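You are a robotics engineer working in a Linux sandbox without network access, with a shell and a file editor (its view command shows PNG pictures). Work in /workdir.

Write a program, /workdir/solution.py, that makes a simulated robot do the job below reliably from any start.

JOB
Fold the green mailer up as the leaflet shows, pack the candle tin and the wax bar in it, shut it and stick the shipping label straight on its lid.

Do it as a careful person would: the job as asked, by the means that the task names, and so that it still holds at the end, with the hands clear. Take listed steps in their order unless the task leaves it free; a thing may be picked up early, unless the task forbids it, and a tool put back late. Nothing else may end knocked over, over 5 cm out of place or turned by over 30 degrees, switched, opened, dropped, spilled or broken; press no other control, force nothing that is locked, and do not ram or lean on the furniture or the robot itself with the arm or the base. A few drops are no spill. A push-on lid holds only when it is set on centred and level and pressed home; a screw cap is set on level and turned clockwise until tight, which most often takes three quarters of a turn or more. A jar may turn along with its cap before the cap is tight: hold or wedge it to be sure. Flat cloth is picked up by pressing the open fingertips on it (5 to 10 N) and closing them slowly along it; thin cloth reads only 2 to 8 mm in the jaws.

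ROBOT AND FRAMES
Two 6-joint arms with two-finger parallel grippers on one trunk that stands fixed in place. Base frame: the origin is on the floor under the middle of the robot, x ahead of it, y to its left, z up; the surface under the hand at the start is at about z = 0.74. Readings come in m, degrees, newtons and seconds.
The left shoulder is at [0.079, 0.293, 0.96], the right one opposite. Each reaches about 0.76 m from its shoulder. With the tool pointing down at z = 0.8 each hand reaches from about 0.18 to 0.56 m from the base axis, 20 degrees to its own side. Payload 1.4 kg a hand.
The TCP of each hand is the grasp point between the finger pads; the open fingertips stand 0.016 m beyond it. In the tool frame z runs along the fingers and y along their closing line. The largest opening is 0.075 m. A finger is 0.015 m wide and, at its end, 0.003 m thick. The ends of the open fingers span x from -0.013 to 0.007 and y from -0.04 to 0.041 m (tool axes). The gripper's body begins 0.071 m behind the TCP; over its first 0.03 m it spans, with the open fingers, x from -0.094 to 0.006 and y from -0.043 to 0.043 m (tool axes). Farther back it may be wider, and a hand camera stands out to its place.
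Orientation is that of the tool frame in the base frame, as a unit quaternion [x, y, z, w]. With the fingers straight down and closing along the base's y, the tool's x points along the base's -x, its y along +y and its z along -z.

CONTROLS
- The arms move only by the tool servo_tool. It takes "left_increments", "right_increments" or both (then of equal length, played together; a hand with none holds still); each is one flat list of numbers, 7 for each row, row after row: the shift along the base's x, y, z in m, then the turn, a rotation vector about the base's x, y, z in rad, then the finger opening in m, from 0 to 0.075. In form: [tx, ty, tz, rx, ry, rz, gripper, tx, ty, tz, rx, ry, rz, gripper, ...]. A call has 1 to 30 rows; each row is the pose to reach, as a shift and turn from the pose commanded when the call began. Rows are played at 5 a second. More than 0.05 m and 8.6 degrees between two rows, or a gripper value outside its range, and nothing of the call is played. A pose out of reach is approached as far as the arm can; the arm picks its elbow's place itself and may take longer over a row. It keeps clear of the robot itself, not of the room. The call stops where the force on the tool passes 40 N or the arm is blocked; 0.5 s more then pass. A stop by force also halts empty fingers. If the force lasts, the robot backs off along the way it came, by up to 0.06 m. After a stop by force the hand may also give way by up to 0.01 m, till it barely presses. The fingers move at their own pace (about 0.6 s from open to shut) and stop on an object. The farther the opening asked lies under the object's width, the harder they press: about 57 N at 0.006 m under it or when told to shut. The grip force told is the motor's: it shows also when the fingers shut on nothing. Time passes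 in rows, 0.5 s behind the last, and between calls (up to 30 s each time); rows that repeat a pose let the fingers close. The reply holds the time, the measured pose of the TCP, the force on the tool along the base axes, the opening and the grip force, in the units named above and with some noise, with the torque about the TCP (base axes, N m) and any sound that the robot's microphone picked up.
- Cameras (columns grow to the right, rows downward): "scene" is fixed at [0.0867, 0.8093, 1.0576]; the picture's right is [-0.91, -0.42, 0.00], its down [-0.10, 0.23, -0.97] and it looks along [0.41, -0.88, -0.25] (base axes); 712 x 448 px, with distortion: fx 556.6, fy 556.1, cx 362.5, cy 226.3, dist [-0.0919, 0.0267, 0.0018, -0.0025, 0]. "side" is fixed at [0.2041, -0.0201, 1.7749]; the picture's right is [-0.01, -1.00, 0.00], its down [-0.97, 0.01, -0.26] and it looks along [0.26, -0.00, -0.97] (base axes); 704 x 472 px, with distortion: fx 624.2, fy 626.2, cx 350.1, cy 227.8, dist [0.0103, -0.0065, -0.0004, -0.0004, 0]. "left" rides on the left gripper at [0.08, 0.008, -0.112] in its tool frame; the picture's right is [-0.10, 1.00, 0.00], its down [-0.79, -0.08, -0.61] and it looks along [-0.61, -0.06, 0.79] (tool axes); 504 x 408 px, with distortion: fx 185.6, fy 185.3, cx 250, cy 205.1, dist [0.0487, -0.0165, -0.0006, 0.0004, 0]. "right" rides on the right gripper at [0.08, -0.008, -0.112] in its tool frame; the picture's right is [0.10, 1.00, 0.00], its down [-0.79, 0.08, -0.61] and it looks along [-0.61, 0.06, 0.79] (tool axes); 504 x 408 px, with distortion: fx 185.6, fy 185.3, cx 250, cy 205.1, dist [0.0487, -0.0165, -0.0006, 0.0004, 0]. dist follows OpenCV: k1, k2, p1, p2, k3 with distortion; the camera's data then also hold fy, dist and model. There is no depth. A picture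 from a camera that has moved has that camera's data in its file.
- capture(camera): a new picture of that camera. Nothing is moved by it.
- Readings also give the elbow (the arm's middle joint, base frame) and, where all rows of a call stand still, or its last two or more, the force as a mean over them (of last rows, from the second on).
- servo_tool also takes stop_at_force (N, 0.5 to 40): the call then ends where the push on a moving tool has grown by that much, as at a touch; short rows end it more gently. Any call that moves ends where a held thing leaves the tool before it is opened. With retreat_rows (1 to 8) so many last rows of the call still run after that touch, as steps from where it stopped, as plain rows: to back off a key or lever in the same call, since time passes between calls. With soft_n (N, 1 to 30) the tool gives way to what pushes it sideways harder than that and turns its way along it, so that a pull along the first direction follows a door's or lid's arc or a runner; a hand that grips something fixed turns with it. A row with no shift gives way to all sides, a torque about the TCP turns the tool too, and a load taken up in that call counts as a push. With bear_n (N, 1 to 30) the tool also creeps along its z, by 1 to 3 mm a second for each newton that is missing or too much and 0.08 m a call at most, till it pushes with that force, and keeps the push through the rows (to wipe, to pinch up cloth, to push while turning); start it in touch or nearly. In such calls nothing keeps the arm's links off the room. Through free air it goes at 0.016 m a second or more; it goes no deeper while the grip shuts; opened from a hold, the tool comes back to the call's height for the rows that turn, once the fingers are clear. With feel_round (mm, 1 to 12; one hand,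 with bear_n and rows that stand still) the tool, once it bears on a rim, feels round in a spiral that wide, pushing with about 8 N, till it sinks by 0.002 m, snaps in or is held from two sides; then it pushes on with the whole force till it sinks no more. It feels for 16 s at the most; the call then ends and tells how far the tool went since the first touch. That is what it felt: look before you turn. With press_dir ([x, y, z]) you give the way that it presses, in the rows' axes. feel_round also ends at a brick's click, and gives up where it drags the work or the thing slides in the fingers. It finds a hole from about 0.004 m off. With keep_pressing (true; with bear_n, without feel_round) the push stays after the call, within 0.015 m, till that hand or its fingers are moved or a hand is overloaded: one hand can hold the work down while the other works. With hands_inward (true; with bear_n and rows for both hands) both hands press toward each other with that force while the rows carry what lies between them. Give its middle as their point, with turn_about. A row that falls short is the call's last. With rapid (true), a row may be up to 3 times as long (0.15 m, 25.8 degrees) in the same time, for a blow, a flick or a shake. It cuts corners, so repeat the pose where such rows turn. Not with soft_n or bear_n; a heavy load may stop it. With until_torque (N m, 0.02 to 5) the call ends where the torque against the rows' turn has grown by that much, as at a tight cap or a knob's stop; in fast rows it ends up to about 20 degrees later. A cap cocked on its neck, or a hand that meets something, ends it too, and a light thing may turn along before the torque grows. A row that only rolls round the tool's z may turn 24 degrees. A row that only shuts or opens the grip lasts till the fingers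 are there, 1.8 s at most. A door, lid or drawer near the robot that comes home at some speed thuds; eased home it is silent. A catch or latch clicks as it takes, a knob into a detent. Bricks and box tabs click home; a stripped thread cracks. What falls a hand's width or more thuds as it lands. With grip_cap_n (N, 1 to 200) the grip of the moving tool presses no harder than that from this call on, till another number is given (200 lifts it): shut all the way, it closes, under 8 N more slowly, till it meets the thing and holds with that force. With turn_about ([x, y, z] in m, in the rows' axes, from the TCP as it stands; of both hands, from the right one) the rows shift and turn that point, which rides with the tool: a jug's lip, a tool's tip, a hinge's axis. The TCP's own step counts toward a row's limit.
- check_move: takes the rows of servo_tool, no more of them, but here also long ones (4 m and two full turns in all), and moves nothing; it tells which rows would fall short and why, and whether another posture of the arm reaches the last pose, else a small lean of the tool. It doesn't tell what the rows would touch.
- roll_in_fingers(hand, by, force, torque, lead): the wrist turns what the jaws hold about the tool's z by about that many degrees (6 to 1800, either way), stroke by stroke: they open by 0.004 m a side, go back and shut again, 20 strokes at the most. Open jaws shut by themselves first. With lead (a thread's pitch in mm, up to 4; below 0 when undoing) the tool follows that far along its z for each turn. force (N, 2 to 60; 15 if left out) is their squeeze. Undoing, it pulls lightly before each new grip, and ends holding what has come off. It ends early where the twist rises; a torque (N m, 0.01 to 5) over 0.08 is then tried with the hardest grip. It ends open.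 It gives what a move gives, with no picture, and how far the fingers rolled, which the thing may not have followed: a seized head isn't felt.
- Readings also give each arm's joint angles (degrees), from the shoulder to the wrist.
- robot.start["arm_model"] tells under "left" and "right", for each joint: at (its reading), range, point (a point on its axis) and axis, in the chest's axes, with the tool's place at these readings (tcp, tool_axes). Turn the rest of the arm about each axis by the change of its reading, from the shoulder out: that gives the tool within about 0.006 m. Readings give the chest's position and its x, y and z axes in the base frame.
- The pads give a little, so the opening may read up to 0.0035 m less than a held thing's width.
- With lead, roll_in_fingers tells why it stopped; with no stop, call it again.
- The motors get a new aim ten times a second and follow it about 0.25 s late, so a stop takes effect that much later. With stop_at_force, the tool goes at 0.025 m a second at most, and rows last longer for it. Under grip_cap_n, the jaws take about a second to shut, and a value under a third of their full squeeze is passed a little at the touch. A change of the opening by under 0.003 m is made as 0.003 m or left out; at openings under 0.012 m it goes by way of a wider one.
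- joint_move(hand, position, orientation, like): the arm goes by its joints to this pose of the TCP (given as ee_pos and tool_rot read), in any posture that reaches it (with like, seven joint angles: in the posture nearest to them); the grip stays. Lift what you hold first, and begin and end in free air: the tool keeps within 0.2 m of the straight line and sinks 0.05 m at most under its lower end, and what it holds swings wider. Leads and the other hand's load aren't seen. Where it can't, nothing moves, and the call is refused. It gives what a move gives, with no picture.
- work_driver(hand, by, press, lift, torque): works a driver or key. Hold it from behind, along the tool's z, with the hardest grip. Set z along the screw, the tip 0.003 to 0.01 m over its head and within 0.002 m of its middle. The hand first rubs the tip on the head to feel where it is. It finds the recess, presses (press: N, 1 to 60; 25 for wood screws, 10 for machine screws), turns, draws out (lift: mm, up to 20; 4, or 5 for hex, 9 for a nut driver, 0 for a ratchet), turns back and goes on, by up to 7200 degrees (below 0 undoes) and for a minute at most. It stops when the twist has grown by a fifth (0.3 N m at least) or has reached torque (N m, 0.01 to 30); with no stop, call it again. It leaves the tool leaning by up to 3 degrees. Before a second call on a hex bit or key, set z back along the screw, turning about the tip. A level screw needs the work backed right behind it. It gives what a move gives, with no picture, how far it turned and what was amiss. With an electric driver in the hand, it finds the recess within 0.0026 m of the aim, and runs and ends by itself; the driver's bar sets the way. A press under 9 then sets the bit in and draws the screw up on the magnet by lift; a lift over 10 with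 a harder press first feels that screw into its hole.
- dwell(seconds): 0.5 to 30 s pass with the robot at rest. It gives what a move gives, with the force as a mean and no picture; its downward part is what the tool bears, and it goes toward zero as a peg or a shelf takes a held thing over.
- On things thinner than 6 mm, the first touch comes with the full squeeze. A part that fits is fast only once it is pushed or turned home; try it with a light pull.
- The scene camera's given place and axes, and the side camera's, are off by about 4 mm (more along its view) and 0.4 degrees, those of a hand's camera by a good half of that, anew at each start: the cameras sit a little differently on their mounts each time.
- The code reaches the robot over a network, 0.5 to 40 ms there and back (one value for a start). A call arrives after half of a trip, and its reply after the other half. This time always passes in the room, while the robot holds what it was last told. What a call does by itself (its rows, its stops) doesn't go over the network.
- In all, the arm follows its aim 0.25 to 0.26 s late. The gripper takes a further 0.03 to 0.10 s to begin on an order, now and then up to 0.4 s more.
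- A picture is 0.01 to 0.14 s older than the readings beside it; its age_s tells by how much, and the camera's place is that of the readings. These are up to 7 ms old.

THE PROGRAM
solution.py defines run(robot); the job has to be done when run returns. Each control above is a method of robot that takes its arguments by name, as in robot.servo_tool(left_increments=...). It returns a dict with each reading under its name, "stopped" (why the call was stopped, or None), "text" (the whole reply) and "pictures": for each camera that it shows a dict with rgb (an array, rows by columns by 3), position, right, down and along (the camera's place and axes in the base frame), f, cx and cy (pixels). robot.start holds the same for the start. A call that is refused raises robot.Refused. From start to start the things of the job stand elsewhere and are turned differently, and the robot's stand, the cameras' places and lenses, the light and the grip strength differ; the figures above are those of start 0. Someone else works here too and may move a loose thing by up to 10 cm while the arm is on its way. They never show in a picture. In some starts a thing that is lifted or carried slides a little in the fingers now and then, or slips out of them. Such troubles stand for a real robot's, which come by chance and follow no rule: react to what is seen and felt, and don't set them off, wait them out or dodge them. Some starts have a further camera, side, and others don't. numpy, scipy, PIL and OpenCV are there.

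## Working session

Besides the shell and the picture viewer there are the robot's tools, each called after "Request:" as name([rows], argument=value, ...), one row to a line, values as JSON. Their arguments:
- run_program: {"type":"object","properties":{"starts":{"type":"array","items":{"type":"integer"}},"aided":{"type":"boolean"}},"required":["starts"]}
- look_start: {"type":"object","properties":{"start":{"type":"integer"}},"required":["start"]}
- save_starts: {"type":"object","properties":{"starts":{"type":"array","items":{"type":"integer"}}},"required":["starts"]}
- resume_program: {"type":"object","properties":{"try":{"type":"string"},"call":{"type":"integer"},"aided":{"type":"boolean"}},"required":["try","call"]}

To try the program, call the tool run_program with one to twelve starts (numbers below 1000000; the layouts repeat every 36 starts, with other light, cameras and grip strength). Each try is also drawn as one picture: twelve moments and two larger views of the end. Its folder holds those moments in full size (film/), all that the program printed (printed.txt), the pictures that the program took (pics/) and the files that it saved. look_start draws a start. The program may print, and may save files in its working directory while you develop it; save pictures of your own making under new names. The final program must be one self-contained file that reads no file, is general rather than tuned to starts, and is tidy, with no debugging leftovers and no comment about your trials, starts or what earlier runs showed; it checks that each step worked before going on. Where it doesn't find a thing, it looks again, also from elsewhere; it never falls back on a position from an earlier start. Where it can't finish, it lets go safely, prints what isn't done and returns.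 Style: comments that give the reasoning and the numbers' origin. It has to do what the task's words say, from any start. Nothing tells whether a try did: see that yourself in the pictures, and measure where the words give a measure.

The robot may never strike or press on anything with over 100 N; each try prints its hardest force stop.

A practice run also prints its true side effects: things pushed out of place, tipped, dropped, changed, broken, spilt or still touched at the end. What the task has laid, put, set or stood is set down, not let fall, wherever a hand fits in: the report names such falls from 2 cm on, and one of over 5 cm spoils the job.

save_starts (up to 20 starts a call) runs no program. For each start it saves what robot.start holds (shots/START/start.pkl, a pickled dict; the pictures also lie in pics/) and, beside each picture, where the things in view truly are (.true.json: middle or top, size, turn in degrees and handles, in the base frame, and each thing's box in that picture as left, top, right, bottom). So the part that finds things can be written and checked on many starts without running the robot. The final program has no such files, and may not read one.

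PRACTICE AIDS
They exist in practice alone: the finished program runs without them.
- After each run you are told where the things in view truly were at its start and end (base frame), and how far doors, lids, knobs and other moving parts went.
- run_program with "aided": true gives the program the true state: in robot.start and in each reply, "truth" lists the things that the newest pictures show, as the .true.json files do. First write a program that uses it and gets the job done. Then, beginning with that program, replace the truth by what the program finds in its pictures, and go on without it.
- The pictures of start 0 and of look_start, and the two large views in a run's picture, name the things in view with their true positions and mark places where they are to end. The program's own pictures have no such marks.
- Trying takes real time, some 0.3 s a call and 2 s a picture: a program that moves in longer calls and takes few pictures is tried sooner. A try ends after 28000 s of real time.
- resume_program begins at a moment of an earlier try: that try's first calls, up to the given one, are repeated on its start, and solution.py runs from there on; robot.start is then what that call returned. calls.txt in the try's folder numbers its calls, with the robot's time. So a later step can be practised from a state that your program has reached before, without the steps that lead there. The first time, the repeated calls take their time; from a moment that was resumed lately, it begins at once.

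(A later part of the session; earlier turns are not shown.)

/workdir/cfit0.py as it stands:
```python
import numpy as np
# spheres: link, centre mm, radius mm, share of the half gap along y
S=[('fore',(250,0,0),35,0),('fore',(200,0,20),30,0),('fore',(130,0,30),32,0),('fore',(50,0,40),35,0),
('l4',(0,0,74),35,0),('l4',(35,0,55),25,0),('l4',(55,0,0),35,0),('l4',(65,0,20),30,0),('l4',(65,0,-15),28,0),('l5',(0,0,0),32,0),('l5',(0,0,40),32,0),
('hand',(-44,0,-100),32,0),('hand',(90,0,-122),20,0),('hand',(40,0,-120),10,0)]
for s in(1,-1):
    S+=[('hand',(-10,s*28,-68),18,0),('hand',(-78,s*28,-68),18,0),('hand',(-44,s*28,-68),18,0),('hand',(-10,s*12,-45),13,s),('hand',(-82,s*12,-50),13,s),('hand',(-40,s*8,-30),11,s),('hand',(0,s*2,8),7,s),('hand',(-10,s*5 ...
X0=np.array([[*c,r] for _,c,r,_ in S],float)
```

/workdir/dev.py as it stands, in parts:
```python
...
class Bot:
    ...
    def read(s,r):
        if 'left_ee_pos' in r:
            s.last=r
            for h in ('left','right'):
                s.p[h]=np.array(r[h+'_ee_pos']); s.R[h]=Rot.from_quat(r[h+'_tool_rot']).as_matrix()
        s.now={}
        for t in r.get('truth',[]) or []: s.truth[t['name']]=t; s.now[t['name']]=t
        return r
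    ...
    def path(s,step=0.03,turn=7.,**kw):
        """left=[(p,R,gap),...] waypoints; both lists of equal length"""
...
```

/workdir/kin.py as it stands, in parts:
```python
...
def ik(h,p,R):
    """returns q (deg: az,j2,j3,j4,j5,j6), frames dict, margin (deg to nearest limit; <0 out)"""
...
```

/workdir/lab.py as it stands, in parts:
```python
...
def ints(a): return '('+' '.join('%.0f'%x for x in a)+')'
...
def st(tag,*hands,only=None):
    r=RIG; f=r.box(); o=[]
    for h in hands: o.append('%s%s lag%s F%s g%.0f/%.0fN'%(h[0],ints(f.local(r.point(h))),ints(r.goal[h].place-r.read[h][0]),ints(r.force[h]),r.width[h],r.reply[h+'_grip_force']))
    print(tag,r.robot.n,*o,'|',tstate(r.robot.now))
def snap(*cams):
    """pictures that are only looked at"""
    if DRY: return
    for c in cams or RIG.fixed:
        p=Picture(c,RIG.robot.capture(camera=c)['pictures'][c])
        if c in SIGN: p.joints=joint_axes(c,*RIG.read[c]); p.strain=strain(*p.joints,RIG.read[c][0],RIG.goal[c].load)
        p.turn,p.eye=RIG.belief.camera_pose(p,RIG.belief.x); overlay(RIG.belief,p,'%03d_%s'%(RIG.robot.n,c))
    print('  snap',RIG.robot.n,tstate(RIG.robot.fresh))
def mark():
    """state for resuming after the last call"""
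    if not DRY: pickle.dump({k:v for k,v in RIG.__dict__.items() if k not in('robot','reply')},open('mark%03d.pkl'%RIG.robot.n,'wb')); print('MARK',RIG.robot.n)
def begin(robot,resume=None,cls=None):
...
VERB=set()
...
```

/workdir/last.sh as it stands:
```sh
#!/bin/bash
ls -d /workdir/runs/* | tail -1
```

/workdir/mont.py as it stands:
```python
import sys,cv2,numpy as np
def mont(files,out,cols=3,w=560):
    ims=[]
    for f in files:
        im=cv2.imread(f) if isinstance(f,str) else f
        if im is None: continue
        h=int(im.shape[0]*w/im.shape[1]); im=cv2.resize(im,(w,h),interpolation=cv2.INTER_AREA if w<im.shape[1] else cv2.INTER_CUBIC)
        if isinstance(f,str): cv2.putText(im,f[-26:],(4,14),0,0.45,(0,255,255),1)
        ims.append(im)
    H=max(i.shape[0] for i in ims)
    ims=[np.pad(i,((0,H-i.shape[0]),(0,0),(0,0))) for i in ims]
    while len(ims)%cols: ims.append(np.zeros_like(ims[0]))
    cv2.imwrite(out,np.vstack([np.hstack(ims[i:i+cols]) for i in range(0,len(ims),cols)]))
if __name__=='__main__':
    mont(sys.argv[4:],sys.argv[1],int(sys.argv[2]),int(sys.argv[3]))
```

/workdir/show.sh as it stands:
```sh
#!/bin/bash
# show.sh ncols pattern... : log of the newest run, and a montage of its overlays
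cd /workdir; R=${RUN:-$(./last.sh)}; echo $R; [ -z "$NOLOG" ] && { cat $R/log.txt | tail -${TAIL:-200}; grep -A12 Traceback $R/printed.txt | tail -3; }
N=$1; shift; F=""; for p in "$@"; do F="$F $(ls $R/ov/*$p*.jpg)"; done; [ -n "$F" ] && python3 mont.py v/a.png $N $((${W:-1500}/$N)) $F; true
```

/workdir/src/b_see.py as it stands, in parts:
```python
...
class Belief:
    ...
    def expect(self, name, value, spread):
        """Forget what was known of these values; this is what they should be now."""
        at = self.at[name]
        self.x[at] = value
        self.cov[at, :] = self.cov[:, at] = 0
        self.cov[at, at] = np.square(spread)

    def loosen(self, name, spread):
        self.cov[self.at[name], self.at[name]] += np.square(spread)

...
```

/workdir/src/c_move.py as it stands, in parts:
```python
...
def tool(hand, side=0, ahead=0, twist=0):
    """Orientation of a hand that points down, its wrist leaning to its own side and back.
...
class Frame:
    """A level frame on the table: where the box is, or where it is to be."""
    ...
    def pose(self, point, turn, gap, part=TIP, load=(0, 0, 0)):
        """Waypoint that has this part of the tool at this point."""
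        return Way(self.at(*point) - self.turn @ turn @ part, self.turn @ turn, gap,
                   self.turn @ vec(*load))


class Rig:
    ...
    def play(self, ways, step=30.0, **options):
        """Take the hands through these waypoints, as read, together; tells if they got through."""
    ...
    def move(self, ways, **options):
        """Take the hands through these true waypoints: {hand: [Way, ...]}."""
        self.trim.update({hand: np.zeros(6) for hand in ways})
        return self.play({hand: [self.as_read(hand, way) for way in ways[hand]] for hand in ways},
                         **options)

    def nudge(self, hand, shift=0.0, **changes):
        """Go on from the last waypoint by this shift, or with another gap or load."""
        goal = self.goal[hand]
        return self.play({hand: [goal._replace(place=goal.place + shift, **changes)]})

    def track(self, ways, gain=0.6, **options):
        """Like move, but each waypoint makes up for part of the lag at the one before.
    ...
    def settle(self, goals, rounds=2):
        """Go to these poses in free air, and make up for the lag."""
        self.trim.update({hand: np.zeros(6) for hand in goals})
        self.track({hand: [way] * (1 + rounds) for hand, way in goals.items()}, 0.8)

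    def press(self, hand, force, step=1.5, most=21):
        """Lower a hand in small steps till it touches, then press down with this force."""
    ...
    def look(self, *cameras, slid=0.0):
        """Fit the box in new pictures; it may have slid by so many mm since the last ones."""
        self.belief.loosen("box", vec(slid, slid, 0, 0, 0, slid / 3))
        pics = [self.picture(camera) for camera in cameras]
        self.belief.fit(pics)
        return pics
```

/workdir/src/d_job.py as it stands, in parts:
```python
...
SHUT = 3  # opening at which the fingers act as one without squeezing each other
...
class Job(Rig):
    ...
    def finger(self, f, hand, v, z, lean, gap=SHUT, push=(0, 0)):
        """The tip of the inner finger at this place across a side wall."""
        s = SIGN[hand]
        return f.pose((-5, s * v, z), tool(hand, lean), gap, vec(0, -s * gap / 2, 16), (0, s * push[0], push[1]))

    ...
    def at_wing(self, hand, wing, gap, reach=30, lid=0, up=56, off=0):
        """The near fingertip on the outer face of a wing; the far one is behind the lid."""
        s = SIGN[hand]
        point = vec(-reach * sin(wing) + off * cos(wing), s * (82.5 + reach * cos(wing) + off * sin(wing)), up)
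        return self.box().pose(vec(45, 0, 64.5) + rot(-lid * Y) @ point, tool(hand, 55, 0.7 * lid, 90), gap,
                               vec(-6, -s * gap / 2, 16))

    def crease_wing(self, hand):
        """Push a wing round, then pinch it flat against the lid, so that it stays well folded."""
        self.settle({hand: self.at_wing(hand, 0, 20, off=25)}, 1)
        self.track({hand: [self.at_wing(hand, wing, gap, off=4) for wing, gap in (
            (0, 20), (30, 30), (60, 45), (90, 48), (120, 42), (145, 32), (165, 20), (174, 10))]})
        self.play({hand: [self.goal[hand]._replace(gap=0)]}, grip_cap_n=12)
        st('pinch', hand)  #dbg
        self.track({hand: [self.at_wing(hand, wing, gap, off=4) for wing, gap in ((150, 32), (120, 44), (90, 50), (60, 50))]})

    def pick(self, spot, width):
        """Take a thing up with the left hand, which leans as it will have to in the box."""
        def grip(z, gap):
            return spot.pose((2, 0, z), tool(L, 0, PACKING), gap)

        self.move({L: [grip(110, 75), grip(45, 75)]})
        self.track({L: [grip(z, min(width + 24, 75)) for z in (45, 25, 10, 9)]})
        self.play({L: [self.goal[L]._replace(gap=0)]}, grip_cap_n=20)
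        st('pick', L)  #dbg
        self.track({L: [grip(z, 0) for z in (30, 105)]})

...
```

```bash
cd /workdir; ./show.sh 3
```

```text
/workdir/runs/071_start26
  see 307 run:8 392  err(-0 3 0 0 -0 1) Lwing=31 Ltop=80 Lfe=89 Lout=90 Lin=99 Lbe=89 F=91 lid=2 (390 40 -0 0 0)
MARK 307
 t 309 l(-48 418 47) F(-0 0 3) Rtop=80 Rout=90 Rin=100
 t 310 l(-53 416 23) F(1 -1 2) 
 t 311 l(-46 420 10) F(-0 0 3) 
 t 312 l(-45 420 10) F(0 1 3) 
pick 313 l(-44 422 11) lag(-2 -1 -1) F(0 -1 -0) g53/16N | 
 t 314 l(-43 423 32) F(0 0 -3) 
 t 315 l(-49 419 104) F(0 0 -2) 
 t 316 l(-15 -28 111) F(-1 4 -2) B=91
  see 319 place:378 378  err(0 3 0 0 -0 1) 
 t 320 l(-2 -21 93) F(-2 2 0) 
 t 321 l(3 -27 89) F(-4 3 1) 
 t 322 l(2 -28 70) F(-0 1 1) 
 t 323 l(3 -29 46) F(-0 -1 2) 
 t 324 l(6 -29 22) F(-1 -0 1) 
down 334 l(8 -31 12) lag(-0 0 -1) F(-3 3 6) g53/17N | 
 t 336 l(7 -33 33) F(2 -2 -2) 
 t 337 l(-2 -31 69) F(0 0 -3) 
 t 338 l(-14 -31 110) F(1 -0 -3) 
  see 341 place:384 354  err(-0 4 0 0 -0 1) 
  things can(4 -36 13) y38 t0 wax(26 249 9) y-118 t0 shi(49 -312 75) y-68 t0
MARK 341
 t 343 l(26 251 45) F(-2 2 1) Lwing=25 lid=0 (398 62 -0 0 -7)
 t 344 l(23 250 25) F(-0 0 1) 
 t 345 l(27 250 11) F(-1 1 2) 
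 t 346 l(29 250 9) F(-0 1 2) 
pick 347 l(29 250 8) lag(1 1 -1) F(-0 -1 1) g40/16N | 
 t 348 l(31 249 27) F(-0 0 -3) 
 t 349 l(30 249 104) F(0 0 -3) 
 t 350 l(-20 41 111) F(-4 3 -1) 
  see 353 place:378 316 Lwing=31/25 err(1 3 0 0 -0 2) 
 t 354 l(2 38 96) F(-0 1 2) 
 t 355 l(3 34 90) F(-2 -1 1) 
 t 356 l(2 35 70) F(-1 0 2) 
 t 357 l(1 35 44) F(-0 0 2) 
 t 358 l(2 34 21) F(-1 -0 2) 
down 367 l(7 33 12) lag(-0 0 -1) F(0 -1 5) g40/17N | 
 t 369 l(8 32 35) F(1 0 -2) 
 t 370 l(1 33 70) F(1 0 -3) 
 t 371 l(-13 33 110) F(1 -0 -3) 
  see 374 place:384 363 Lwing=31/25 err(4 3 0 0 -0 0) 
  things can(-0 -38 13) y39 t0 wax(2 30 12) y182 t0 shi(83 -325 75) y-60 t0
MARK 374
```

```bash
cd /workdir
cat >> src/d_job.py <<'EOF'

    def at_tuck(self, hand, lid, tuck, reach, gap, ahead=None, side=0, press=0):
        """Fingertips so far along the tuck flap; side 1 means the near one, 0 their middle."""
        s, up = SIGN[hand], rot(-lid * Y) @ Z
        point = vec(45, s * 15, 64.5) + 89.5 * up + rot(-(lid + tuck) * Y) @ vec(3 * side, 0, reach)
        turn = tool(hand, 40, lid + tuck if ahead is None else ahead, 90)
        return self.box().pose(point, turn, gap, vec(3 * side, -side * s * gap / 2, 16), -press * up)

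    def hold_tuck(self, hand):
        """Steady the box by the upright tuck flap."""
        self.move({hand: [self.at_tuck(hand, 0, 0, 85, 40)]})
        self.look(hand, *self.fixed, slid=3)
        self.track({hand: [self.at_tuck(hand, 0, 0, reach, 40) for reach in (70, 45, 22, 22)]})
        self.play({hand: [self.goal[hand]._replace(gap=0)]}, grip_cap_n=30)
        self.nudge(hand, load=-3 * Z)
        st('tuck', hand)  #dbg

    def leave(self, hand, gap=26, by=55):
        self.nudge(hand, load=0 * Z, gap=gap)
        self.nudge(hand, -by * self.goal[hand].turn[:, 2])

    def fold_tuck(self, hand):
        """Bend the held tuck flap over, then push it down and pinch it flat against the lid."""
        self.track({hand: [self.at_tuck(hand, -tuck / 10, tuck, 22, 0, press=3) for tuck in (20, 40, 60, 75, 90)]})
        self.track({hand: [self.at_tuck(hand, 0, 50, 22, 0)]})
        self.leave(hand, 20, 65)
        self.belief.expect("tuck", 47, 6)
        self.belief.loosen("lid", 3)
        self.move({hand: [self.at_tuck(hand, 0, 10, 75, 50, 10, 1)]})
        self.look(hand, *self.fixed, slid=4)
        mark()  #dbg
        self.track({hand: [self.at_tuck(hand, 0, tuck, reach, gap, 5, 1) for tuck, reach, gap in (
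            (25, 55, 50), (45, 37, 50), (70, 35, 50), (95, 35, 50), (120, 35, 45), (145, 35, 34), (165, 35, 20))]})
        self.track({hand: [self.at_tuck(hand, 0, 178, 35, 14, 0)]})
        self.play({hand: [self.goal[hand]._replace(gap=0)]}, grip_cap_n=20)
        st('pinch', hand)  #dbg
EOF
python3 - <<'EOF'
s=open('/workdir/src/d_job.py').read()
s=s.replace('''        self.settle({hand: self.at_wing(hand, 0, 20, off=25)}, 1)
''','''        self.move({hand: [self.at_wing(hand, 0, 20, 90, up=110, off=0), self.at_wing(hand, 0, 20, 75, off=25)]})
        self.settle({hand: self.at_wing(hand, 0, 20, off=25)}, 1)
''').replace("grip_cap_n=12)","grip_cap_n=20)").replace('''((150, 32), (120, 44), (90, 50), (60, 50))]})
''','''((150, 32), (120, 44), (90, 50), (60, 50))]})
        self.move({hand: [self.at_wing(hand, 20, 50, 70, up=70)]})
        self.belief.expect(f"{hand} wing", 92, 3)
''')
open('/workdir/src/d_job.py','w').write(s)
EOF
cat > solution.py <<'EOF'
import sys; sys.path.insert(0,'/workdir')
from lab import *
VERB.update(['crease_wing','fold_tuck'])
def run(robot):
    r=begin(robot,(71,374))
    try:
        f=r.box(); r.move({L:[f.pose((-30,33,180),tool(L,0,30),30),f.pose((-30,160,200),tool(L,30,10,45),30)]})
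        r.move({R:[f.pose((0,-150,250),tool(R,30,0,60),30)]})
        r.hold_tuck(R); r.crease_wing(L); r.leave(R); r.move({R:[f.pose((40,-170,220),tool(R,40,0,90),30)]}); mark()
        r.move({L:[f.pose((40,150,250),tool(L,40,0,90),30)]})
        r.hold_tuck(L); r.crease_wing(R); mark(); r.fold_tuck(L); snap('scene','side'); mark()
    except Trouble as e: print(e)
EOF
python3 dry.py 26
```

```text
DRY crease_wing:355 {'jl': (2, 6, [9.0, 40.0, 72.0, 82.0, -55.0, 116.0])}
DRY run:10 {'jl': (2, 4, [-0.0, 28.0, 66.0, 86.0, -42.0, 99.0])}
DRY fold_tuck:411 {'jl': (-12, 2, [-30.0, 33.0, 159.0, -100.0, -19.0, 87.0])}
calls 72
```

```bash
cd /workdir; grep -n "def ik" -A28 kin.py | cut -c1-220 | head -50; grep -n "LIM\|RANGE" kin.py | head -3
cat > /tmp/t.py <<'EOF'
import sys; sys.path.insert(0,'/workdir')
from lab import *; import kin
for bx,by in ((400,60),(450,60),(500,60),(450,150),(450,-30)):
  print(bx,by,end=': ')
  for side in (0,20,40,55):
    o=[]
    for a in (0,60,75,90,105):
        f=Frame(bx,by); p=vec(45,15,154)+rot(-a*Y)@vec(0,0,22); w=f.pose(p,tool(L,side,a,90),0)
        o.append(kin.ik(L,w.place/1000,w.turn)[2])
    print(side,ints(o),end=' ')
  print()
EOF
python3 /tmp/t.py
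```

```text
5:def ik(h,p,R):
6-    """returns q (deg: az,j2,j3,j4,j5,j6), frames dict, margin (deg to nearest limit; <0 out)"""
7-    W=p+R@np.array([-OFF,0,-LW]); t=R[:,2]
8-    d=W-SH[h]; az=np.arctan2(d[1],d[0]); r=np.array([np.cos(az),np.sin(az),0]); n=np.array([-r[1],r[0],0]); z=np.array([0,0,1.])
9-    j5=np.arcsin(np.clip(t@n,-1,1)); a=t-(t@n)*n; a/=np.linalg.norm(a)
10-    P4=W-L4*a; P2=SH[h]+0.02*r; e=P4-P2; D=np.linalg.norm(e)
11-    c=(L1*L1+D*D-L2*L2)/(2*L1*D)
12-    reach=(L1+L2-D)
13-    el=np.arctan2(e[2],e@r)+np.arccos(np.clip(c,-1,1))
14-    u=np.cos(el)*r+np.sin(el)*z; P3=P2+L1*u; f=(P4-P3)/np.linalg.norm(P4-P3)
15-    ef=np.arctan2(f[2],f@r); ea=np.arctan2(a[2],a@r)
16-    q2=90-np.degrees(el); q3=np.degrees(el-ef)+13.8; q4=np.degrees(ef-ea)-13.8
17-    ax5=np.cross(a,n)            # radially out when the tool points down
18-    x0=-ax5; y0=np.cross(t,x0)
19-    j6=np.degrees(np.arctan2(R[:,0]@y0,R[:,0]@x0))
20-    q=np.array([np.degrees(az),q2,q3,q4,np.degrees(j5),j6])
21-    m=min(q2+88,118-q2,q3-2,175-q3,88-abs(q4),88-abs(q[4]),118-abs(j6),reach*1000)
22-    F={'upper':(P2,np.c_[u,n,np.cross(u,n)]),'fore':(P3,np.c_[f,n,np.cross(f,n)]),'l4':(W,np.c_[ax5,n,-a]),'l5':(W,np.c_[x0,y0,t]),'hand':(p,R)}
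23-    return q,F,m
24-if __name__=='__main__':
25-    import pickle
26-    from scipy.spatial.transform import Rotation as Rot
27-    f=open('runs/021_start20/moves.pkl','rb')
28-    for i in range(12):
29-        _,l=pickle.load(f)
30-        for h in('left','right'):
31-            if i%4==0: print(h,ik(h,np.array(l[h+'_ee_pos']),Rot.from_quat(l[h+'_tool_rot']).as_matrix())[0].round(1),l[h+'_joint angles'])
400 60: 0 (2 45 36 -7 -42) 20 (22 31 20 -18 -45) 40 (37 23 8 -26 -48) 55 (36 22 4 -25 -44) 
450 60: 0 (-19 49 39 -1 -32) 20 (10 40 23 -11 -35) 40 (28 33 14 -15 -37) 55 (35 33 12 -14 -33) 
500 60: 0 (-59 52 41 6 -22) 20 (-25 44 28 -3 -26) 40 (8 40 21 -6 -26) 55 (28 39 19 -4 -22) 
450 150: 0 (2 38 26 -13 -42) 20 (14 28 16 -23 -47) 40 (20 26 12 -23 -46) 55 (22 30 14 -18 -41) 
450 -30: 0 (-68 43 34 13 -20) 20 (-19 52 34 2 -22) 40 (30 45 22 -4 -24) 55 (39 39 16 -5 -22) 
```

```bash
cd /workdir; sed -i 's/turn = tool(hand, 40, lid + tuck/turn = tool(hand, 32, lid + tuck/; s/self.at_tuck(hand, -tuck \/ 10, tuck, 22, 0, press=3) for tuck in (20, 40, 60, 75, 90)/self.at_tuck(hand, -tuck \/ 8, tuck, 22, 0, press=3) for tuck in (20, 40, 60, 75, 86)/; s/self.at_wing(hand, 20, 50, 70, up=70)/self.at_wing(hand, 20, 50, 60, up=70)/; s/self.at_wing(hand, 0, 20, 90, up=110, off=0)/self.at_wing(hand, 0, 20, 80, up=100)/' src/d_job.py; python3 dry.py 26
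```

```text
DRY run:10 {'jl': (2, 4, [-0.0, 28.0, 66.0, 86.0, -42.0, 99.0])}
calls 72
```

```bash
cd /workdir; sed -i 's/f.pose((40,150,250),tool(L,40,0,90),30)/f.pose((40,150,235),tool(L,35,15,90),30)/' solution.py; python3 dry.py 26
```

```text
calls 72
```

Request:
resume_program(try="071_start26", call=374, aided=true)

```text
start 26: the program ran to its end; ended at 414 s after 83 calls; force stops 0; side effects: sp mailer lid is still touched; picture: runs/072_start26/film.png
truly, at the start (base frame, m): green mailer middle [0.326, 0.017, 0.741], turned -88.0 degrees; candle tin middle [0.334, 0.46, 0.75], turned 85.0 degrees; green mailer inside top [0.33, 0.017, 0.743], turned -88.0 degrees; wax bar middle [0.411, 0.292, 0.749], turned -117.0 degrees; shipping label middle [0.444, -0.267, 0.815], turned -67.0 degrees; green mailer left inner wall middle [0.319, 0.211, 0.741], turned to -0.0 degrees (shut 90.0, open 0.0); green mailer right front ear middle [0.254, -0.096, 0.741], turned to -0.0 degrees (shut 90.0, open 0.0); green mailer left wall top middle [0.32, 0.177, 0.741], turned to -0.0 degrees (shut 90.0, open 0.0); green mailer right outer wall middle [0.331, -0.108, 0.741], turned to -0.0 degrees (shut 90.0, open 0.0); green mailer front wall middle [0.249, 0.014, 0.741], turned to 0.0 degrees (shut 90.0, open 0.0); green mailer right wall top middle [0.332, -0.143, 0.741], turned to -0.0 degrees (shut 90.0, open 0.0); green mailer left outer wall middle [0.322, 0.142, 0.741], turned to -0.0 degrees (shut 90.0, open 0.0); green mailer right inner wall middle [0.334, -0.177, 0.741], turned to -0.0 degrees (shut 90.0, open 0.0); green mailer right back ear middle [0.407, -0.09, 0.741], turned to 0.0 degrees (shut 90.0, open 0.0);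 green mailer left front ear middle [0.246, 0.124, 0.741], turned to -0.0 degrees (shut 90.0, open 0.0); green mailer left back ear middle [0.399, 0.13, 0.741], turned to 0.0 degrees (shut 90.0, open 0.0)
truly, at the end (base frame, m): green mailer middle [0.501, 0.055, 0.741], turned -94.0 degrees; candle tin middle [0.51, 0.017, 0.753], turned 37.0 degrees; green mailer inside top [0.505, 0.055, 0.743], turned -94.0 degrees; wax bar middle [0.498, 0.085, 0.752], turned 179.0 degrees; shipping label middle [0.445, -0.268, 0.815], turned -67.0 degrees; green mailer lid middle [0.513, 0.054, 0.835], turned to 45.5 degrees (shut 90.0, open 0.0); green mailer tuck flap middle [0.453, 0.059, 0.869], turned to 37.2 degrees (shut 90.0, open 0.0); green mailer left lid wing middle [0.504, 0.137, 0.818], turned to 89.8 degrees (shut 90.0, open 0.0); green mailer left wall top middle [0.507, 0.145, 0.805], turned to 80.1 degrees (shut 90.0, open 0.0); green mailer front wall middle [0.455, 0.059, 0.773], turned to 90.5 degrees (shut 90.0, open 0.0); green mailer right lid wing middle [0.493, -0.025, 0.818], turned to 93.3 degrees (shut 90.0, open 0.0); green mailer back wall middle [0.547, 0.052, 0.773], turned to 91.1 degrees (shut 90.0, open 0.0); green mailer right wall top middle [0.494, -0.035, 0.805], turned to 79.9 degrees (shut 90.0, open 0.0); green mailer left inner wall middle [0.507, 0.141, 0.775], turned to 99.2 degrees (shut 90.0, open 0.0); green mailer left outer wall middle [0.507, 0.149, 0.773], turned to 89.6 degrees (shut 90.0, open 0.0); green mailer right front ear middle [0.469, -0.033, 0.771], turned to 89.4 degrees (shut 90.0, open 0.0)
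truly, parts that move: green mailer left inner wall turns from 90 (shut) to 0 (open) degrees: -0 at the start, -0 to 99.2 on the way, 99.2 at the end; green mailer right front ear turns from 90 (shut) to 0 (open) degrees: -0 at the start, -0 to 89.4 on the way, 89.4 at the end; green mailer left wall top turns from 90 (shut) to 0 (open) degrees: -0 at the start, -0 to 80.1 on the way, 80.1 at the end; green mailer right outer wall turns from 90 (shut) to 0 (open) degrees: -0 at the start, -0 to 89.7 on the way, 89.6 at the end; green mailer front wall turns from 90 (shut) to 0 (open) degrees: 0 at the start, 0 to 91.2 on the way, 90.5 at the end; green mailer right wall top turns from 90 (shut) to 0 (open) degrees: -0 at the start, -0 to 79.9 on the way, 79.9 at the end; green mailer left outer wall turns from 90 (shut) to 0 (open) degrees: -0 at the start, -0 to 89.7 on the way, 89.6 at the end; green mailer right inner wall turns from 90 (shut) to 0 (open) degrees: -0 at the start, -0 to 99.5 on the way, 99.4 at the end
```

```bash
cd /workdir; ./show.sh 3
```

```text
/workdir/runs/072_start26
  see 380 hold_tuck:399 363 Lwing=30/25 err(3 3 0 0 -0 0) Lwing=25 Ltop=80 Lout=90 Lin=99 Lfe=89 Rtop=80 Lbe=89 B=90 Rin=99 Rout=90 (398 62 -0 0 -7)
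tuck 386 r(50 -10 181) lag(2 0 -1) F(3 2 10) g2/31N | tuck=2 F=91 (402 63 0 0 -7)
 t 388 l(78 119 112) F(2 -0 -1) 
 t 389 l(82 116 117) F(-6 -2 -1) 
 t 390 l(56 115 114) F(4 1 -1) 
 t 391 l(50 113 115) F(5 0 -1) Lwing=32
 t 392 l(46 106 115) F(5 3 -1) Lwing=53
 t 393 l(41 92 116) F(6 3 -1) Lwing=78
 t 394 l(35 75 115) F(1 2 -1) Lwing=106
 t 395 l(36 64 115) F(-0 2 -1) Lwing=126
 t 396 l(41 58 117) F(-6 -0 -1) Lwing=146
 t 397 l(45 56 116) F(2 2 3) Lwing=166
pinch 398 l(46 56 116) lag(1 -3 2) F(1 3 3) g6/53N | Lwing=172
 t 399 l(44 59 116) F(-4 -0 0) Lwing=144
 t 400 l(41 74 116) F(1 0 1) Lwing=114
 t 401 l(40 88 116) F(-4 -2 0) Lwing=90
 t 402 l(48 105 116) F(-4 -2 0) 
MARK 406
  see 411 hold_tuck:399 410  err(2 3 0 0 -0 0) 
tuck 417 l(49 14 175) lag(1 -0 2) F(-3 1 2) g2/30N | (405 62 0 0 -6)
 t 419 r(76 -119 117) F(-5 -1 1) 
 t 420 r(80 -116 117) F(-4 -2 1) 
 t 421 r(60 -116 112) F(5 0 -1) tuck=-0 Rwing=7
 t 422 r(54 -115 112) F(6 -1 -1) Rwing=16 (402 63 -0 0 -7)
 t 423 r(44 -106 112) F(6 -1 -2) Rwing=45
 t 424 r(36 -90 116) F(-2 -3 -1) Rwing=79
 t 425 r(33 -75 117) F(-4 -3 0) Rwing=106
 t 426 r(36 -63 115) F(-6 -4 0) Rwing=129
 t 427 r(42 -58 116) F(-5 -3 1) Rwing=149
 t 428 r(45 -56 116) F(-5 -2 1) Rwing=168 (405 64 0 0 -6)
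pinch 429 r(46 -55 117) lag(4 3 2) F(-3 -3 1) g6/19N | Rwing=172
 t 430 r(44 -60 113) F(4 2 -1) Rwing=142
 t 431 r(44 -74 116) F(4 1 -2) Rwing=114
 t 432 r(44 -88 117) F(4 1 -2) Rwing=95
 t 433 r(48 -103 116) F(-3 1 -2) 
MARK 434
 t 435 l(36 14 173) F(-0 2 10) tuck=9 lid=8
 t 436 l(44 14 171) F(0 2 6) tuck=32 lid=11 (406 63 6 9 -6)
 t 437 l(42 13 168) F(-1 2 6) tuck=53 lid=9
 t 438 l(41 14 164) F(-0 -0 6) tuck=68
 t 439 l(42 15 161) F(-1 -1 7) tuck=78
 t 440 l(38 15 177) F(1 -2 1) tuck=40 lid=6 (441 58 6 7 -5)
  see 446 fold_tuck:417 416  err(-1 3 0 0 -0 1) tuck=37 lid=2 Rfe=89 (441 59 -0 0 -5)
MARK 446
 t 447 l(51 14 210) F(-7 2 -1) 
 t 448 l(42 14 185) F(5 -2 2) tuck=42 lid=5
 t 449 l(39 11 172) F(6 -2 1) tuck=45 lid=10 Rwing=93
 t 450 l(35 11 161) F(4 1 6) lid=18
 t 451 l(30 10 148) F(-3 2 10) tuck=39 lid=26
 t 452 l(27 11 130) F(-2 2 6) lid=61 (443 58 14 18 -5)
 t 453 l(45 12 121) F(-5 2 2) lid=46 (481 55 -0 0 -4)
 t 454 l(58 12 120) F(-6 0 0) (498 53 0 0 -4)
pinch 455 l(57 14 119) lag(-2 3 -3) F(-5 1 1) g0/0N | (501 55 -0 0 -4)
  snap 457 
MARK 457
```

```bash
cd /workdir
python3 - <<'EOF'
s=open('/workdir/src/d_job.py').read()
i=s.index('    def fold_tuck(')
s=s[:i]+'''    def fold_tuck(self, hand):
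        """Bend the held tuck flap over, then push it down and pinch it flat against the lid.

        Pushed on its face, the flap would fold the lid down with it.  So it is first pushed on its
        edge, towards the lid's crease, with the underside of a finger.
        """
        def on_edge(tuck, above=0):
            way = self.at_tuck(hand, 3, tuck, 56, SHUT, 70)
            return way._replace(place=way.place + 16 * way.turn[:, 2] + (8 + above) * Z)

        self.move({hand: [self.at_tuck(hand, -tuck / 10, tuck, 22, 0, press=2) for tuck in (20, 40, 60, 75, 84)]})
        st('bent', hand)  #dbg
        self.leave(hand, 24, 65)
        self.belief.expect("tuck", 37, 6)
        self.belief.loosen("lid", 3)
        self.look(hand, *self.fixed, slid=5)
        mark()  #dbg
        tuck, back = self.belief["tuck"], -35 * self.box().u
        self.move({hand: [on_edge(tuck, 15)._replace(place=on_edge(tuck, 15).place + back)]})
        self.track({hand: [on_edge(tuck, 12), on_edge(tuck, 4)] + [on_edge(a) for a in np.linspace(tuck + 10, 85, 4)]
                    + [self.at_tuck(hand, 0, a, 38, gap, ahead, 1) for a, gap, ahead in (
                        (100, 50, 45), (120, 50, 15), (145, 36, 5), (165, 20, 0))]})
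        self.track({hand: [self.at_tuck(hand, 0, 178, 35, 14, 0)]})
        self.play({hand: [self.goal[hand]._replace(gap=0)]}, grip_cap_n=20)
        st('pinch', hand)  #dbg
'''
open('/workdir/src/d_job.py','w').write(s)
EOF
cat > solution.py <<'EOF'
import sys; sys.path.insert(0,'/workdir')
from lab import *
VERB.update(['fold_tuck'])
def run(robot):
    r=begin(robot,(72,434))
    try:
        r.fold_tuck(L); snap('scene','side'); mark()
    except Trouble as e: print(e)
EOF
python3 dry.py 26
```

```text
DRY leave:407 {'jl': (-1, 2, [-35.0, 12.0, 174.0, -89.0, -6.0, 84.0])}
calls 16
```

```bash
cd /workdir; sed -i 's/self.leave(hand, 24, 65)/self.leave(hand, 24, 45)/' src/d_job.py; python3 dry.py 26
```

```text
DRY leave:407 {'jl': (1, 1, [-35.0, 15.0, 169.0, -87.0, -5.0, 84.0])}
calls 16
```

Request:
resume_program(try="072_start26", call=434, aided=true)

```text
start 26: the program ran to its end; ended at 417 s after 23 calls; force stops 0; side effects: none; picture: runs/073_start26/film.png
truly, at the start (base frame, m): green mailer middle [0.326, 0.017, 0.741], turned -88.0 degrees; candle tin middle [0.334, 0.46, 0.75], turned 85.0 degrees; green mailer inside top [0.33, 0.017, 0.743], turned -88.0 degrees; wax bar middle [0.411, 0.292, 0.749], turned -117.0 degrees; shipping label middle [0.444, -0.267, 0.815], turned -67.0 degrees; green mailer left inner wall middle [0.319, 0.211, 0.741], turned to -0.0 degrees (shut 90.0, open 0.0); green mailer right front ear middle [0.254, -0.096, 0.741], turned to -0.0 degrees (shut 90.0, open 0.0); green mailer left wall top middle [0.32, 0.177, 0.741], turned to -0.0 degrees (shut 90.0, open 0.0); green mailer right outer wall middle [0.331, -0.108, 0.741], turned to -0.0 degrees (shut 90.0, open 0.0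); green mailer front wall middle [0.249, 0.014, 0.741], turned to 0.0 degrees (shut 90.0, open 0.0); green mailer right wall top middle [0.332, -0.143, 0.741], turned to -0.0 degrees (shut 90.0, open 0.0); green mailer left outer wall middle [0.322, 0.142, 0.741], turned to -0.0 degrees (shut 90.0, open 0.0); green mailer right inner wall middle [0.334, -0.177, 0.741], turned to -0.0 degrees (shut 90.0, open 0.0); green mailer right back ear middle [0.407, -0.09, 0.741], turned to 0.0 degrees (shut 90.0, open 0.0); green mailer left front ear middle [0.246, 0.124, 0.741], turned to -0.0 degrees (shut 90.0, open 0.0); green mailer left back ear middle [0.399, 0.13, 0.741], turned to 0.0 degrees (shut 90.0, open 0.0)
truly, at the end (base frame, m): green mailer middle [0.442, 0.061, 0.741], turned -96.0 degrees; candle tin middle [0.42, 0.025, 0.753], turned 30.0 degrees; wax bar middle [0.439, 0.094, 0.752], turned 174.0 degrees; shipping label middle [0.445, -0.268, 0.815], turned -67.0 degrees; green mailer left lid wing middle [0.474, 0.14, 0.849], turned to 89.7 degrees (shut 90.0, open 0.0); green mailer tuck flap middle [0.473, 0.057, 0.918], turned to 32.8 degrees (shut 90.0, open 0.0); green mailer lid middle [0.488, 0.056, 0.849], turned to -0.1 degrees (shut 90.0, open 0.0); green mailer left wall top middle [0.452, 0.151, 0.805], turned to 80.1 degrees (shut 90.0, open 0.0); green mailer right lid wing middle [0.457, -0.022, 0.849], turned to 93.3 degrees (shut 90.0, open 0.0); green mailer right wall top middle [0.432, -0.029, 0.805], turned to 79.8 degrees (shut 90.0, open 0.0); green mailer left inner wall middle [0.452, 0.147, 0.775], turned to 99.2 degrees (shut 90.0, open 0.0); green mailer front wall middle [0.396, 0.066, 0.773], turned to 90.4 degrees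 (shut 90.0, open 0.0); green mailer left front ear middle [0.426, 0.153, 0.771], turned to 89.4 degrees (shut 90.0, open 0.0); green mailer left outer wall middle [0.452, 0.154, 0.773], turned to 89.6 degrees (shut 90.0, open 0.0); green mailer right outer wall middle [0.432, -0.032, 0.773], turned to 89.6 degrees (shut 90.0, open 0.0); green mailer back wall middle [0.488, 0.056, 0.773], turned to 90.1 degrees (shut 90.0, open 0.0)
truly, parts that move: green mailer left inner wall turns from 90 (shut) to 0 (open) degrees: -0 at the start, -0 to 99.2 on the way, 99.2 at the end; green mailer right front ear turns from 90 (shut) to 0 (open) degrees: -0 at the start, -0 to 89.4 on the way, 89.4 at the end; green mailer left wall top turns from 90 (shut) to 0 (open) degrees: -0 at the start, -0 to 80.1 on the way, 80.1 at the end; green mailer right outer wall turns from 90 (shut) to 0 (open) degrees: -0 at the start, -0 to 89.7 on the way, 89.6 at the end; green mailer front wall turns from 90 (shut) to 0 (open) degrees: 0 at the start, 0 to 90.7 on the way, 90.4 at the end; green mailer right wall top turns from 90 (shut) to 0 (open) degrees: -0 at the start, -0 to 79.8 on the way, 79.8 at the end; green mailer left outer wall turns from 90 (shut) to 0 (open) degrees: -0 at the start, -0 to 89.6 on the way, 89.6 at the end; green mailer right inner wall turns from 90 (shut) to 0 (open) degrees: -0 at the start, -0 to 99.4 on the way, 99.4 at the end
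```

```bash
cd /workdir; ./show.sh 3
```

```text
/workdir/runs/073_start26
bent 435 l(37 15 161) lag(0 0 -2) F(-1 -1 5) g2/30N | tuck=76 lid=7 Lwing=90 Rwing=93 Rtop=80 Ltop=80 Rout=90 Rin=99 B=90 F=91 Lin=99 (406 63 6 8 -6)
  see 440 fold_tuck:424 356 tuck=42/50? err(1 2 -1 0 -0 -0) tuck=50 Lout=90 Rbe=89 (382 84 0 0 -4)
MARK 440
 t 442 l(9 12 196) F(-3 1 -0) tuck=38 lid=-0 Rfe=89 (433 74 28 28 -5)
 t 443 l(13 7 197) F(-1 -0 1) (440 64 30 29 -6)
  STOP 444 fold_tuck:428 (left hand): held thing left tool; commanded p
 t 445 l(7 5 188) F(3 -1 -2) (436 64 22 29 -7)
  STOP 446 fold_tuck:428 (left hand): held thing left tool; commanded p
 t 447 l(3 5 185) F(1 -1 1) lid=3
 t 448 l(1 4 179) F(1 0 3) lid=6
 t 449 l(0 4 171) F(1 2 4) tuck=35 lid=13 (437 61 18 24 -6)
 t 450 l(31 13 174) F(-2 -1 -1) lid=1 (442 61 -0 0 -6)
 t 451 l(38 12 141) F(-3 1 -1) 
 t 452 l(36 13 124) F(-4 1 -0) 
 t 453 l(38 13 118) F(-1 -0 0) tuck=33
 t 454 l(40 16 118) F(-4 1 0) 
pinch 455 l(40 15 117) lag(0 -0 1) F(0 -0 1) g0/2N | 
  snap 457 
MARK 457
```

```bash
cd /workdir; python3 - <<'EOF'
s=open('/workdir/src/d_job.py').read()
s=s.replace('''for tuck in (20, 40, 60, 75, 84)]})
        st('bent', hand)  #dbg
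        self.leave(hand, 24, 45)''','''for tuck in (20, 40, 60, 75, 84)]})
        st('bent', hand)  #dbg
        self.move({hand: [self.at_tuck(hand, 0, tuck, 22, 0, press=1) for tuck in (60, 38)]})
        st('back', hand)  #dbg
        self.leave(hand, 36, 60)''').replace('''tuck, back = self.belief["tuck"], -35 * self.box().u
        self.move({hand: [on_edge(tuck, 15)._replace(place=on_edge(tuck, 15).place + back)]})
''','''tuck = self.belief["tuck"]
        self.move({hand: [on_edge(tuck, 25)]})
''')
open('/workdir/src/d_job.py','w').write(s)
EOF
python3 dry.py 26
```

```text
calls 17
```

Request:
resume_program(try="072_start26", call=434, aided=true)

```text
start 26: the program ran to its end; ended at 417 s after 23 calls; force stops 0; side effects: sp mailer lid is still touched; sp mailer flap is still touched; picture: runs/074_start26/film.png
truly, at the start (base frame, m): green mailer middle [0.326, 0.017, 0.741], turned -88.0 degrees; candle tin middle [0.334, 0.46, 0.75], turned 85.0 degrees; green mailer inside top [0.33, 0.017, 0.743], turned -88.0 degrees; wax bar middle [0.411, 0.292, 0.749], turned -117.0 degrees; shipping label middle [0.444, -0.267, 0.815], turned -67.0 degrees; green mailer left inner wall middle [0.319, 0.211, 0.741], turned to -0.0 degrees (shut 90.0, open 0.0); green mailer right front ear middle [0.254, -0.096, 0.741], turned to -0.0 degrees (shut 90.0, open 0.0); green mailer left wall top middle [0.32, 0.177, 0.741], turned to -0.0 degrees (shut 90.0, open 0.0); green mailer right outer wall middle [0.331, -0.108, 0.741], turned to -0.0 degrees (shut 90.0, open 0.0); green mailer front wall middle [0.249, 0.014, 0.741], turned to 0.0 degrees (shut 90.0, open 0.0); green mailer right wall top middle [0.332, -0.143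, 0.741], turned to -0.0 degrees (shut 90.0, open 0.0); green mailer left outer wall middle [0.322, 0.142, 0.741], turned to -0.0 degrees (shut 90.0, open 0.0); green mailer right inner wall middle [0.334, -0.177, 0.741], turned to -0.0 degrees (shut 90.0, open 0.0); green mailer right back ear middle [0.407, -0.09, 0.741], turned to 0.0 degrees (shut 90.0, open 0.0); green mailer left front ear middle [0.246, 0.124, 0.741], turned to -0.0 degrees (shut 90.0, open 0.0); green mailer left back ear middle [0.399, 0.13, 0.741], turned to 0.0 degrees (shut 90.0, open 0.0)
truly, at the end (base frame, m): green mailer middle [0.426, 0.063, 0.741], turned -96.0 degrees; candle tin middle [0.412, 0.028, 0.753], turned 34.0 degrees; green mailer inside top [0.43, 0.063, 0.743], turned -96.0 degrees; wax bar middle [0.427, 0.096, 0.752], turned 175.0 degrees; shipping label middle [0.445, -0.268, 0.815], turned -67.0 degrees; green mailer tuck flap middle [0.461, 0.06, 0.866], turned to 172.0 degrees (shut 90.0, open 0.0); green mailer lid middle [0.466, 0.059, 0.849], turned to 5.0 degrees (shut 90.0, open 0.0); green mailer left lid wing middle [0.452, 0.143, 0.846], turned to 89.8 degrees (shut 90.0, open 0.0); green mailer right lid wing middle [0.435, -0.019, 0.846], turned to 93.3 degrees (shut 90.0, open 0.0); green mailer back wall middle [0.472, 0.059, 0.773], turned to 91.2 degrees (shut 90.0, open 0.0); green mailer left wall top middle [0.436, 0.153, 0.805], turned to 80.0 degrees (shut 90.0, open 0.0); green mailer right wall top middle [0.417, -0.026, 0.805], turned to 79.8 degrees (shut 90.0, open 0.0); green mailer left inner wall middle [0.435, 0.149, 0.775], turned to 99.2 degrees (shut 90.0, open 0.0); green mailer left outer wall middle [0.436, 0.156, 0.773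], turned to 89.6 degrees (shut 90.0, open 0.0); green mailer right outer wall middle [0.416, -0.029, 0.773], turned to 89.6 degrees (shut 90.0, open 0.0); green mailer front wall middle [0.38, 0.068, 0.773], turned to 90.5 degrees (shut 90.0, open 0.0)
truly, parts that move: green mailer left inner wall turns from 90 (shut) to 0 (open) degrees: -0 at the start, -0 to 99.2 on the way, 99.2 at the end; green mailer right front ear turns from 90 (shut) to 0 (open) degrees: -0 at the start, -0 to 89.4 on the way, 89.4 at the end; green mailer left wall top turns from 90 (shut) to 0 (open) degrees: -0 at the start, -0 to 80 on the way, 80 at the end; green mailer right outer wall turns from 90 (shut) to 0 (open) degrees: -0 at the start, -0 to 89.7 on the way, 89.6 at the end; green mailer front wall turns from 90 (shut) to 0 (open) degrees: 0 at the start, 0 to 90.6 on the way, 90.5 at the end; green mailer right wall top turns from 90 (shut) to 0 (open) degrees: -0 at the start, -0 to 79.8 on the way, 79.8 at the end; green mailer left outer wall turns from 90 (shut) to 0 (open) degrees: -0 at the start, -0 to 89.6 on the way, 89.6 at the end; green mailer right inner wall turns from 90 (shut) to 0 (open) degrees: -0 at the start, -0 to 99.4 on the way, 99.4 at the end
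```

```bash
cd /workdir; ./show.sh 3
```

```text
/workdir/runs/074_start26
bent 435 l(37 14 161) lag(0 1 -2) F(-0 1 5) g2/30N | tuck=76 lid=7 Lwing=90 Rwing=93 Rtop=80 Ltop=80 Rout=90 Rin=99 B=90 F=91 Lin=99 (406 63 6 8 -6)
back 436 l(38 15 178) lag(-6 -0 -7) F(-2 1 0) g2/31N | tuck=31 lid=4 (428 60 4 5 -5)
  see 441 fold_tuck:426 478  err(1 3 0 0 -0 1) Lout=90 Rbe=89 Rfe=89 (417 61 -0 0 -5)
MARK 441
 t 443 l(19 7 211) F(0 -1 -0) lid=0
 t 444 l(20 7 207) F(-0 1 2) tuck=34
 t 445 l(14 6 202) F(-1 1 4) tuck=41
 t 446 l(6 5 191) F(-1 2 5) tuck=57
 t 447 l(0 6 177) F(-1 1 6) tuck=72 lid=2
 t 448 l(-2 7 162) F(-1 1 4) tuck=88 (418 61 2 3 -5)
 t 449 l(35 5 181) F(-3 0 3) tuck=84 (433 57 -0 0 -7)
 t 450 l(37 9 146) F(-4 -0 3) tuck=101 lid=13 (440 59 -0 0 -9)
 t 451 l(38 11 126) F(-4 -1 5) tuck=124
 t 452 l(43 12 119) F(-3 -0 5) tuck=148 (437 60 -0 0 -8)
  STOP 453 fold_tuck:433 (left hand): held thing left tool; commanded p
 t 454 l(42 15 117) F(2 -2 7) tuck=162 lid=10 (430 63 -0 0 -8)
pinch 455 l(44 15 117) lag(-10 7 -7) F(4 -2 7) g7/39N | tuck=172 lid=5 (426 63 -0 0 -6)
  snap 457 
MARK 457
```

```bash
cd /workdir
python3 - <<'EOF'
s=open('/workdir/src/d_job.py').read()
s=s.replace('''(
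                        (100, 50, 45), (120, 50, 15), (145, 36, 5), (165, 20, 0))]})''','''(
                        (100, SHUT, 65), (110, 18, 50), (120, 36, 32), (130, 46, 15), (148, 36, 5), (165, 20, 0))]})''')
s+='''
    def on_lid(self, hand, v, lid, reach=65, above=0, gap=SHUT):
        point = vec(45, v, 64.5) + rot(-lid * Y) @ vec(3.5 + above, 0, reach)
        return self.box().pose(point, tool(hand, 25, 10), gap)

    def shut(self, hand):
        """Bring the lid down with the flap pinched under it, and let the flap open inside the box."""
        other = OTHER[hand]
        self.belief.expect("tuck", 172, 1)
        self.belief.loosen("lid", 6)
        self.look(hand, *self.fixed, slid=8)
        self.move({hand: [self.at_tuck(hand, lid, 178, 35, 0, lid, press=3) for lid in (10, 20, 30, 45, 60, 72)]}, step=8)
        st('lid', hand)  #dbg
        self.belief.expect("lid", 70, 6)
        self.move({other: [self.on_lid(other, -SIGN[hand] * 110, 90, above=75), self.on_lid(other, -SIGN[hand] * 50, 80, above=45)]})
        self.look(other, *self.fixed, slid=8)
        mark()  #dbg
        lid = self.belief["lid"]
        self.track({other: [self.on_lid(other, -SIGN[hand] * 50, lid, above=above) for above in (15, 5, -1)]})
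        st('on', L, R)  #dbg
        self.leave(hand, 16, 50)
        st('left', L, R)  #dbg
        self.track({other: [self.on_lid(other, -SIGN[hand] * 50, lid) for lid in (76, 82, 87)]})
        self.press(other, 8)
        st('shut', other)  #dbg
'''
open('/workdir/src/d_job.py','w').write(s)
EOF
cat > solution.py <<'EOF'
import sys; sys.path.insert(0,'/workdir')
from lab import *
VERB.update(['shut'])
def run(robot):
    r=begin(robot,(74,457))
    try:
        r.shut(L); snap('scene','side',L); mark(); r.nudge(R,load=0*Z); r.nudge(R,40*Z); st('up',R); snap('scene')
    except Trouble as e: print(e)
EOF
python3 dry.py 26
```

```text
DRY shut:447 {'jl': (-19, 13, [-41.0, 47.0, 160.0, -107.0, 2.0, 80.0]), 'bl': (-13, 13, '')}
DRY shut:450 {'jl': (-19, 15, [-41.0, 47.0, 160.0, -107.0, 2.0, 80.0]), 'bl': (-13, 0, '')}
DRY shut:454 {'jl': (-19, 0, [-41.0, 47.0, 160.0, -107.0, 2.0, 80.0]), 'bl': (-13, 0, '')}
DRY leave:406 {'jl': (-19, 0, [-41.0, 47.0, 160.0, -107.0, 2.0, 80.0]), 'bl': (-14, 0, '')}
DRY leave:407 {'jl': (-35, 1, [-42.0, 51.0, 171.0, -123.0, 2.0, 80.0]), 'bl': (-32, 0, '')}
DRY shut:458 {'jl': (-35, 0, [-42.0, 51.0, 171.0, -123.0, 2.0, 80.0]), 'bl': (-29, 0, '')}
DRY shut:459 {'jl': (-35, 0, [-42.0, 51.0, 171.0, -123.0, 2.0, 80.0]), 'bl': (-29, 0, '')}
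DRY run:7 {'jl': (-35, 0, [-42.0, 51.0, 171.0, -123.0, 2.0, 80.0]), 'bl': (-29, 0, '')}
calls 26
```

```bash
cd /workdir; python3 - <<'EOF'
s=open('/workdir/src/d_job.py').read()
i=s.index('    def on_lid(')
s=s[:i]+'''    def on_lid(self, hand, lid, ahead, gap, press=0):
        """The far fingertip on the lid; the near one is on or before the tuck flap."""
        s, turn = SIGN[hand], rot(-lid * Y)
        return self.box().pose(vec(45, s * 15, 64.5) + turn @ vec(HALF_CARD, 0, 56), tool(hand, 32, ahead, 90), gap,
                               vec(4, s * max(gap, 6) / 2, 16), -press * turn @ Z)

    def shut(self, hand):
        """Bring the lid down with the flap pinched under it, and let the flap open inside the box."""
        self.belief.expect("tuck", 172, 1)
        self.belief.loosen("lid", 6)
        self.look(hand, *self.fixed, slid=8)
        self.move({hand: [self.on_lid(hand, lid, lid, 0, 3) for lid in (10, 20, 30, 42)]}, step=8)
        st('lid', hand)  #dbg
        self.belief.expect("lid", 42, 6)
        self.look(hand, *self.fixed, slid=8)
        mark()  #dbg
        self.track({hand: [self.on_lid(hand, *row) for row in (
            (42, 42, 7), (50, 42, 16), (58, 38, 28), (64, 25, 34), (67, 10, 56), (76, 10, 58), (85, 10, 58))]})
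        self.press(hand, 8)
        st('shut', hand)  #dbg
'''
open('/workdir/src/d_job.py','w').write(s)
EOF
sed -i 's/r.nudge(R,load=0\*Z); r.nudge(R,40\*Z); st(.up.,R)/r.nudge(L,load=0*Z); r.nudge(L,40*Z); st("up",L)/' solution.py; python3 dry.py 26
```

```text
calls 24
```

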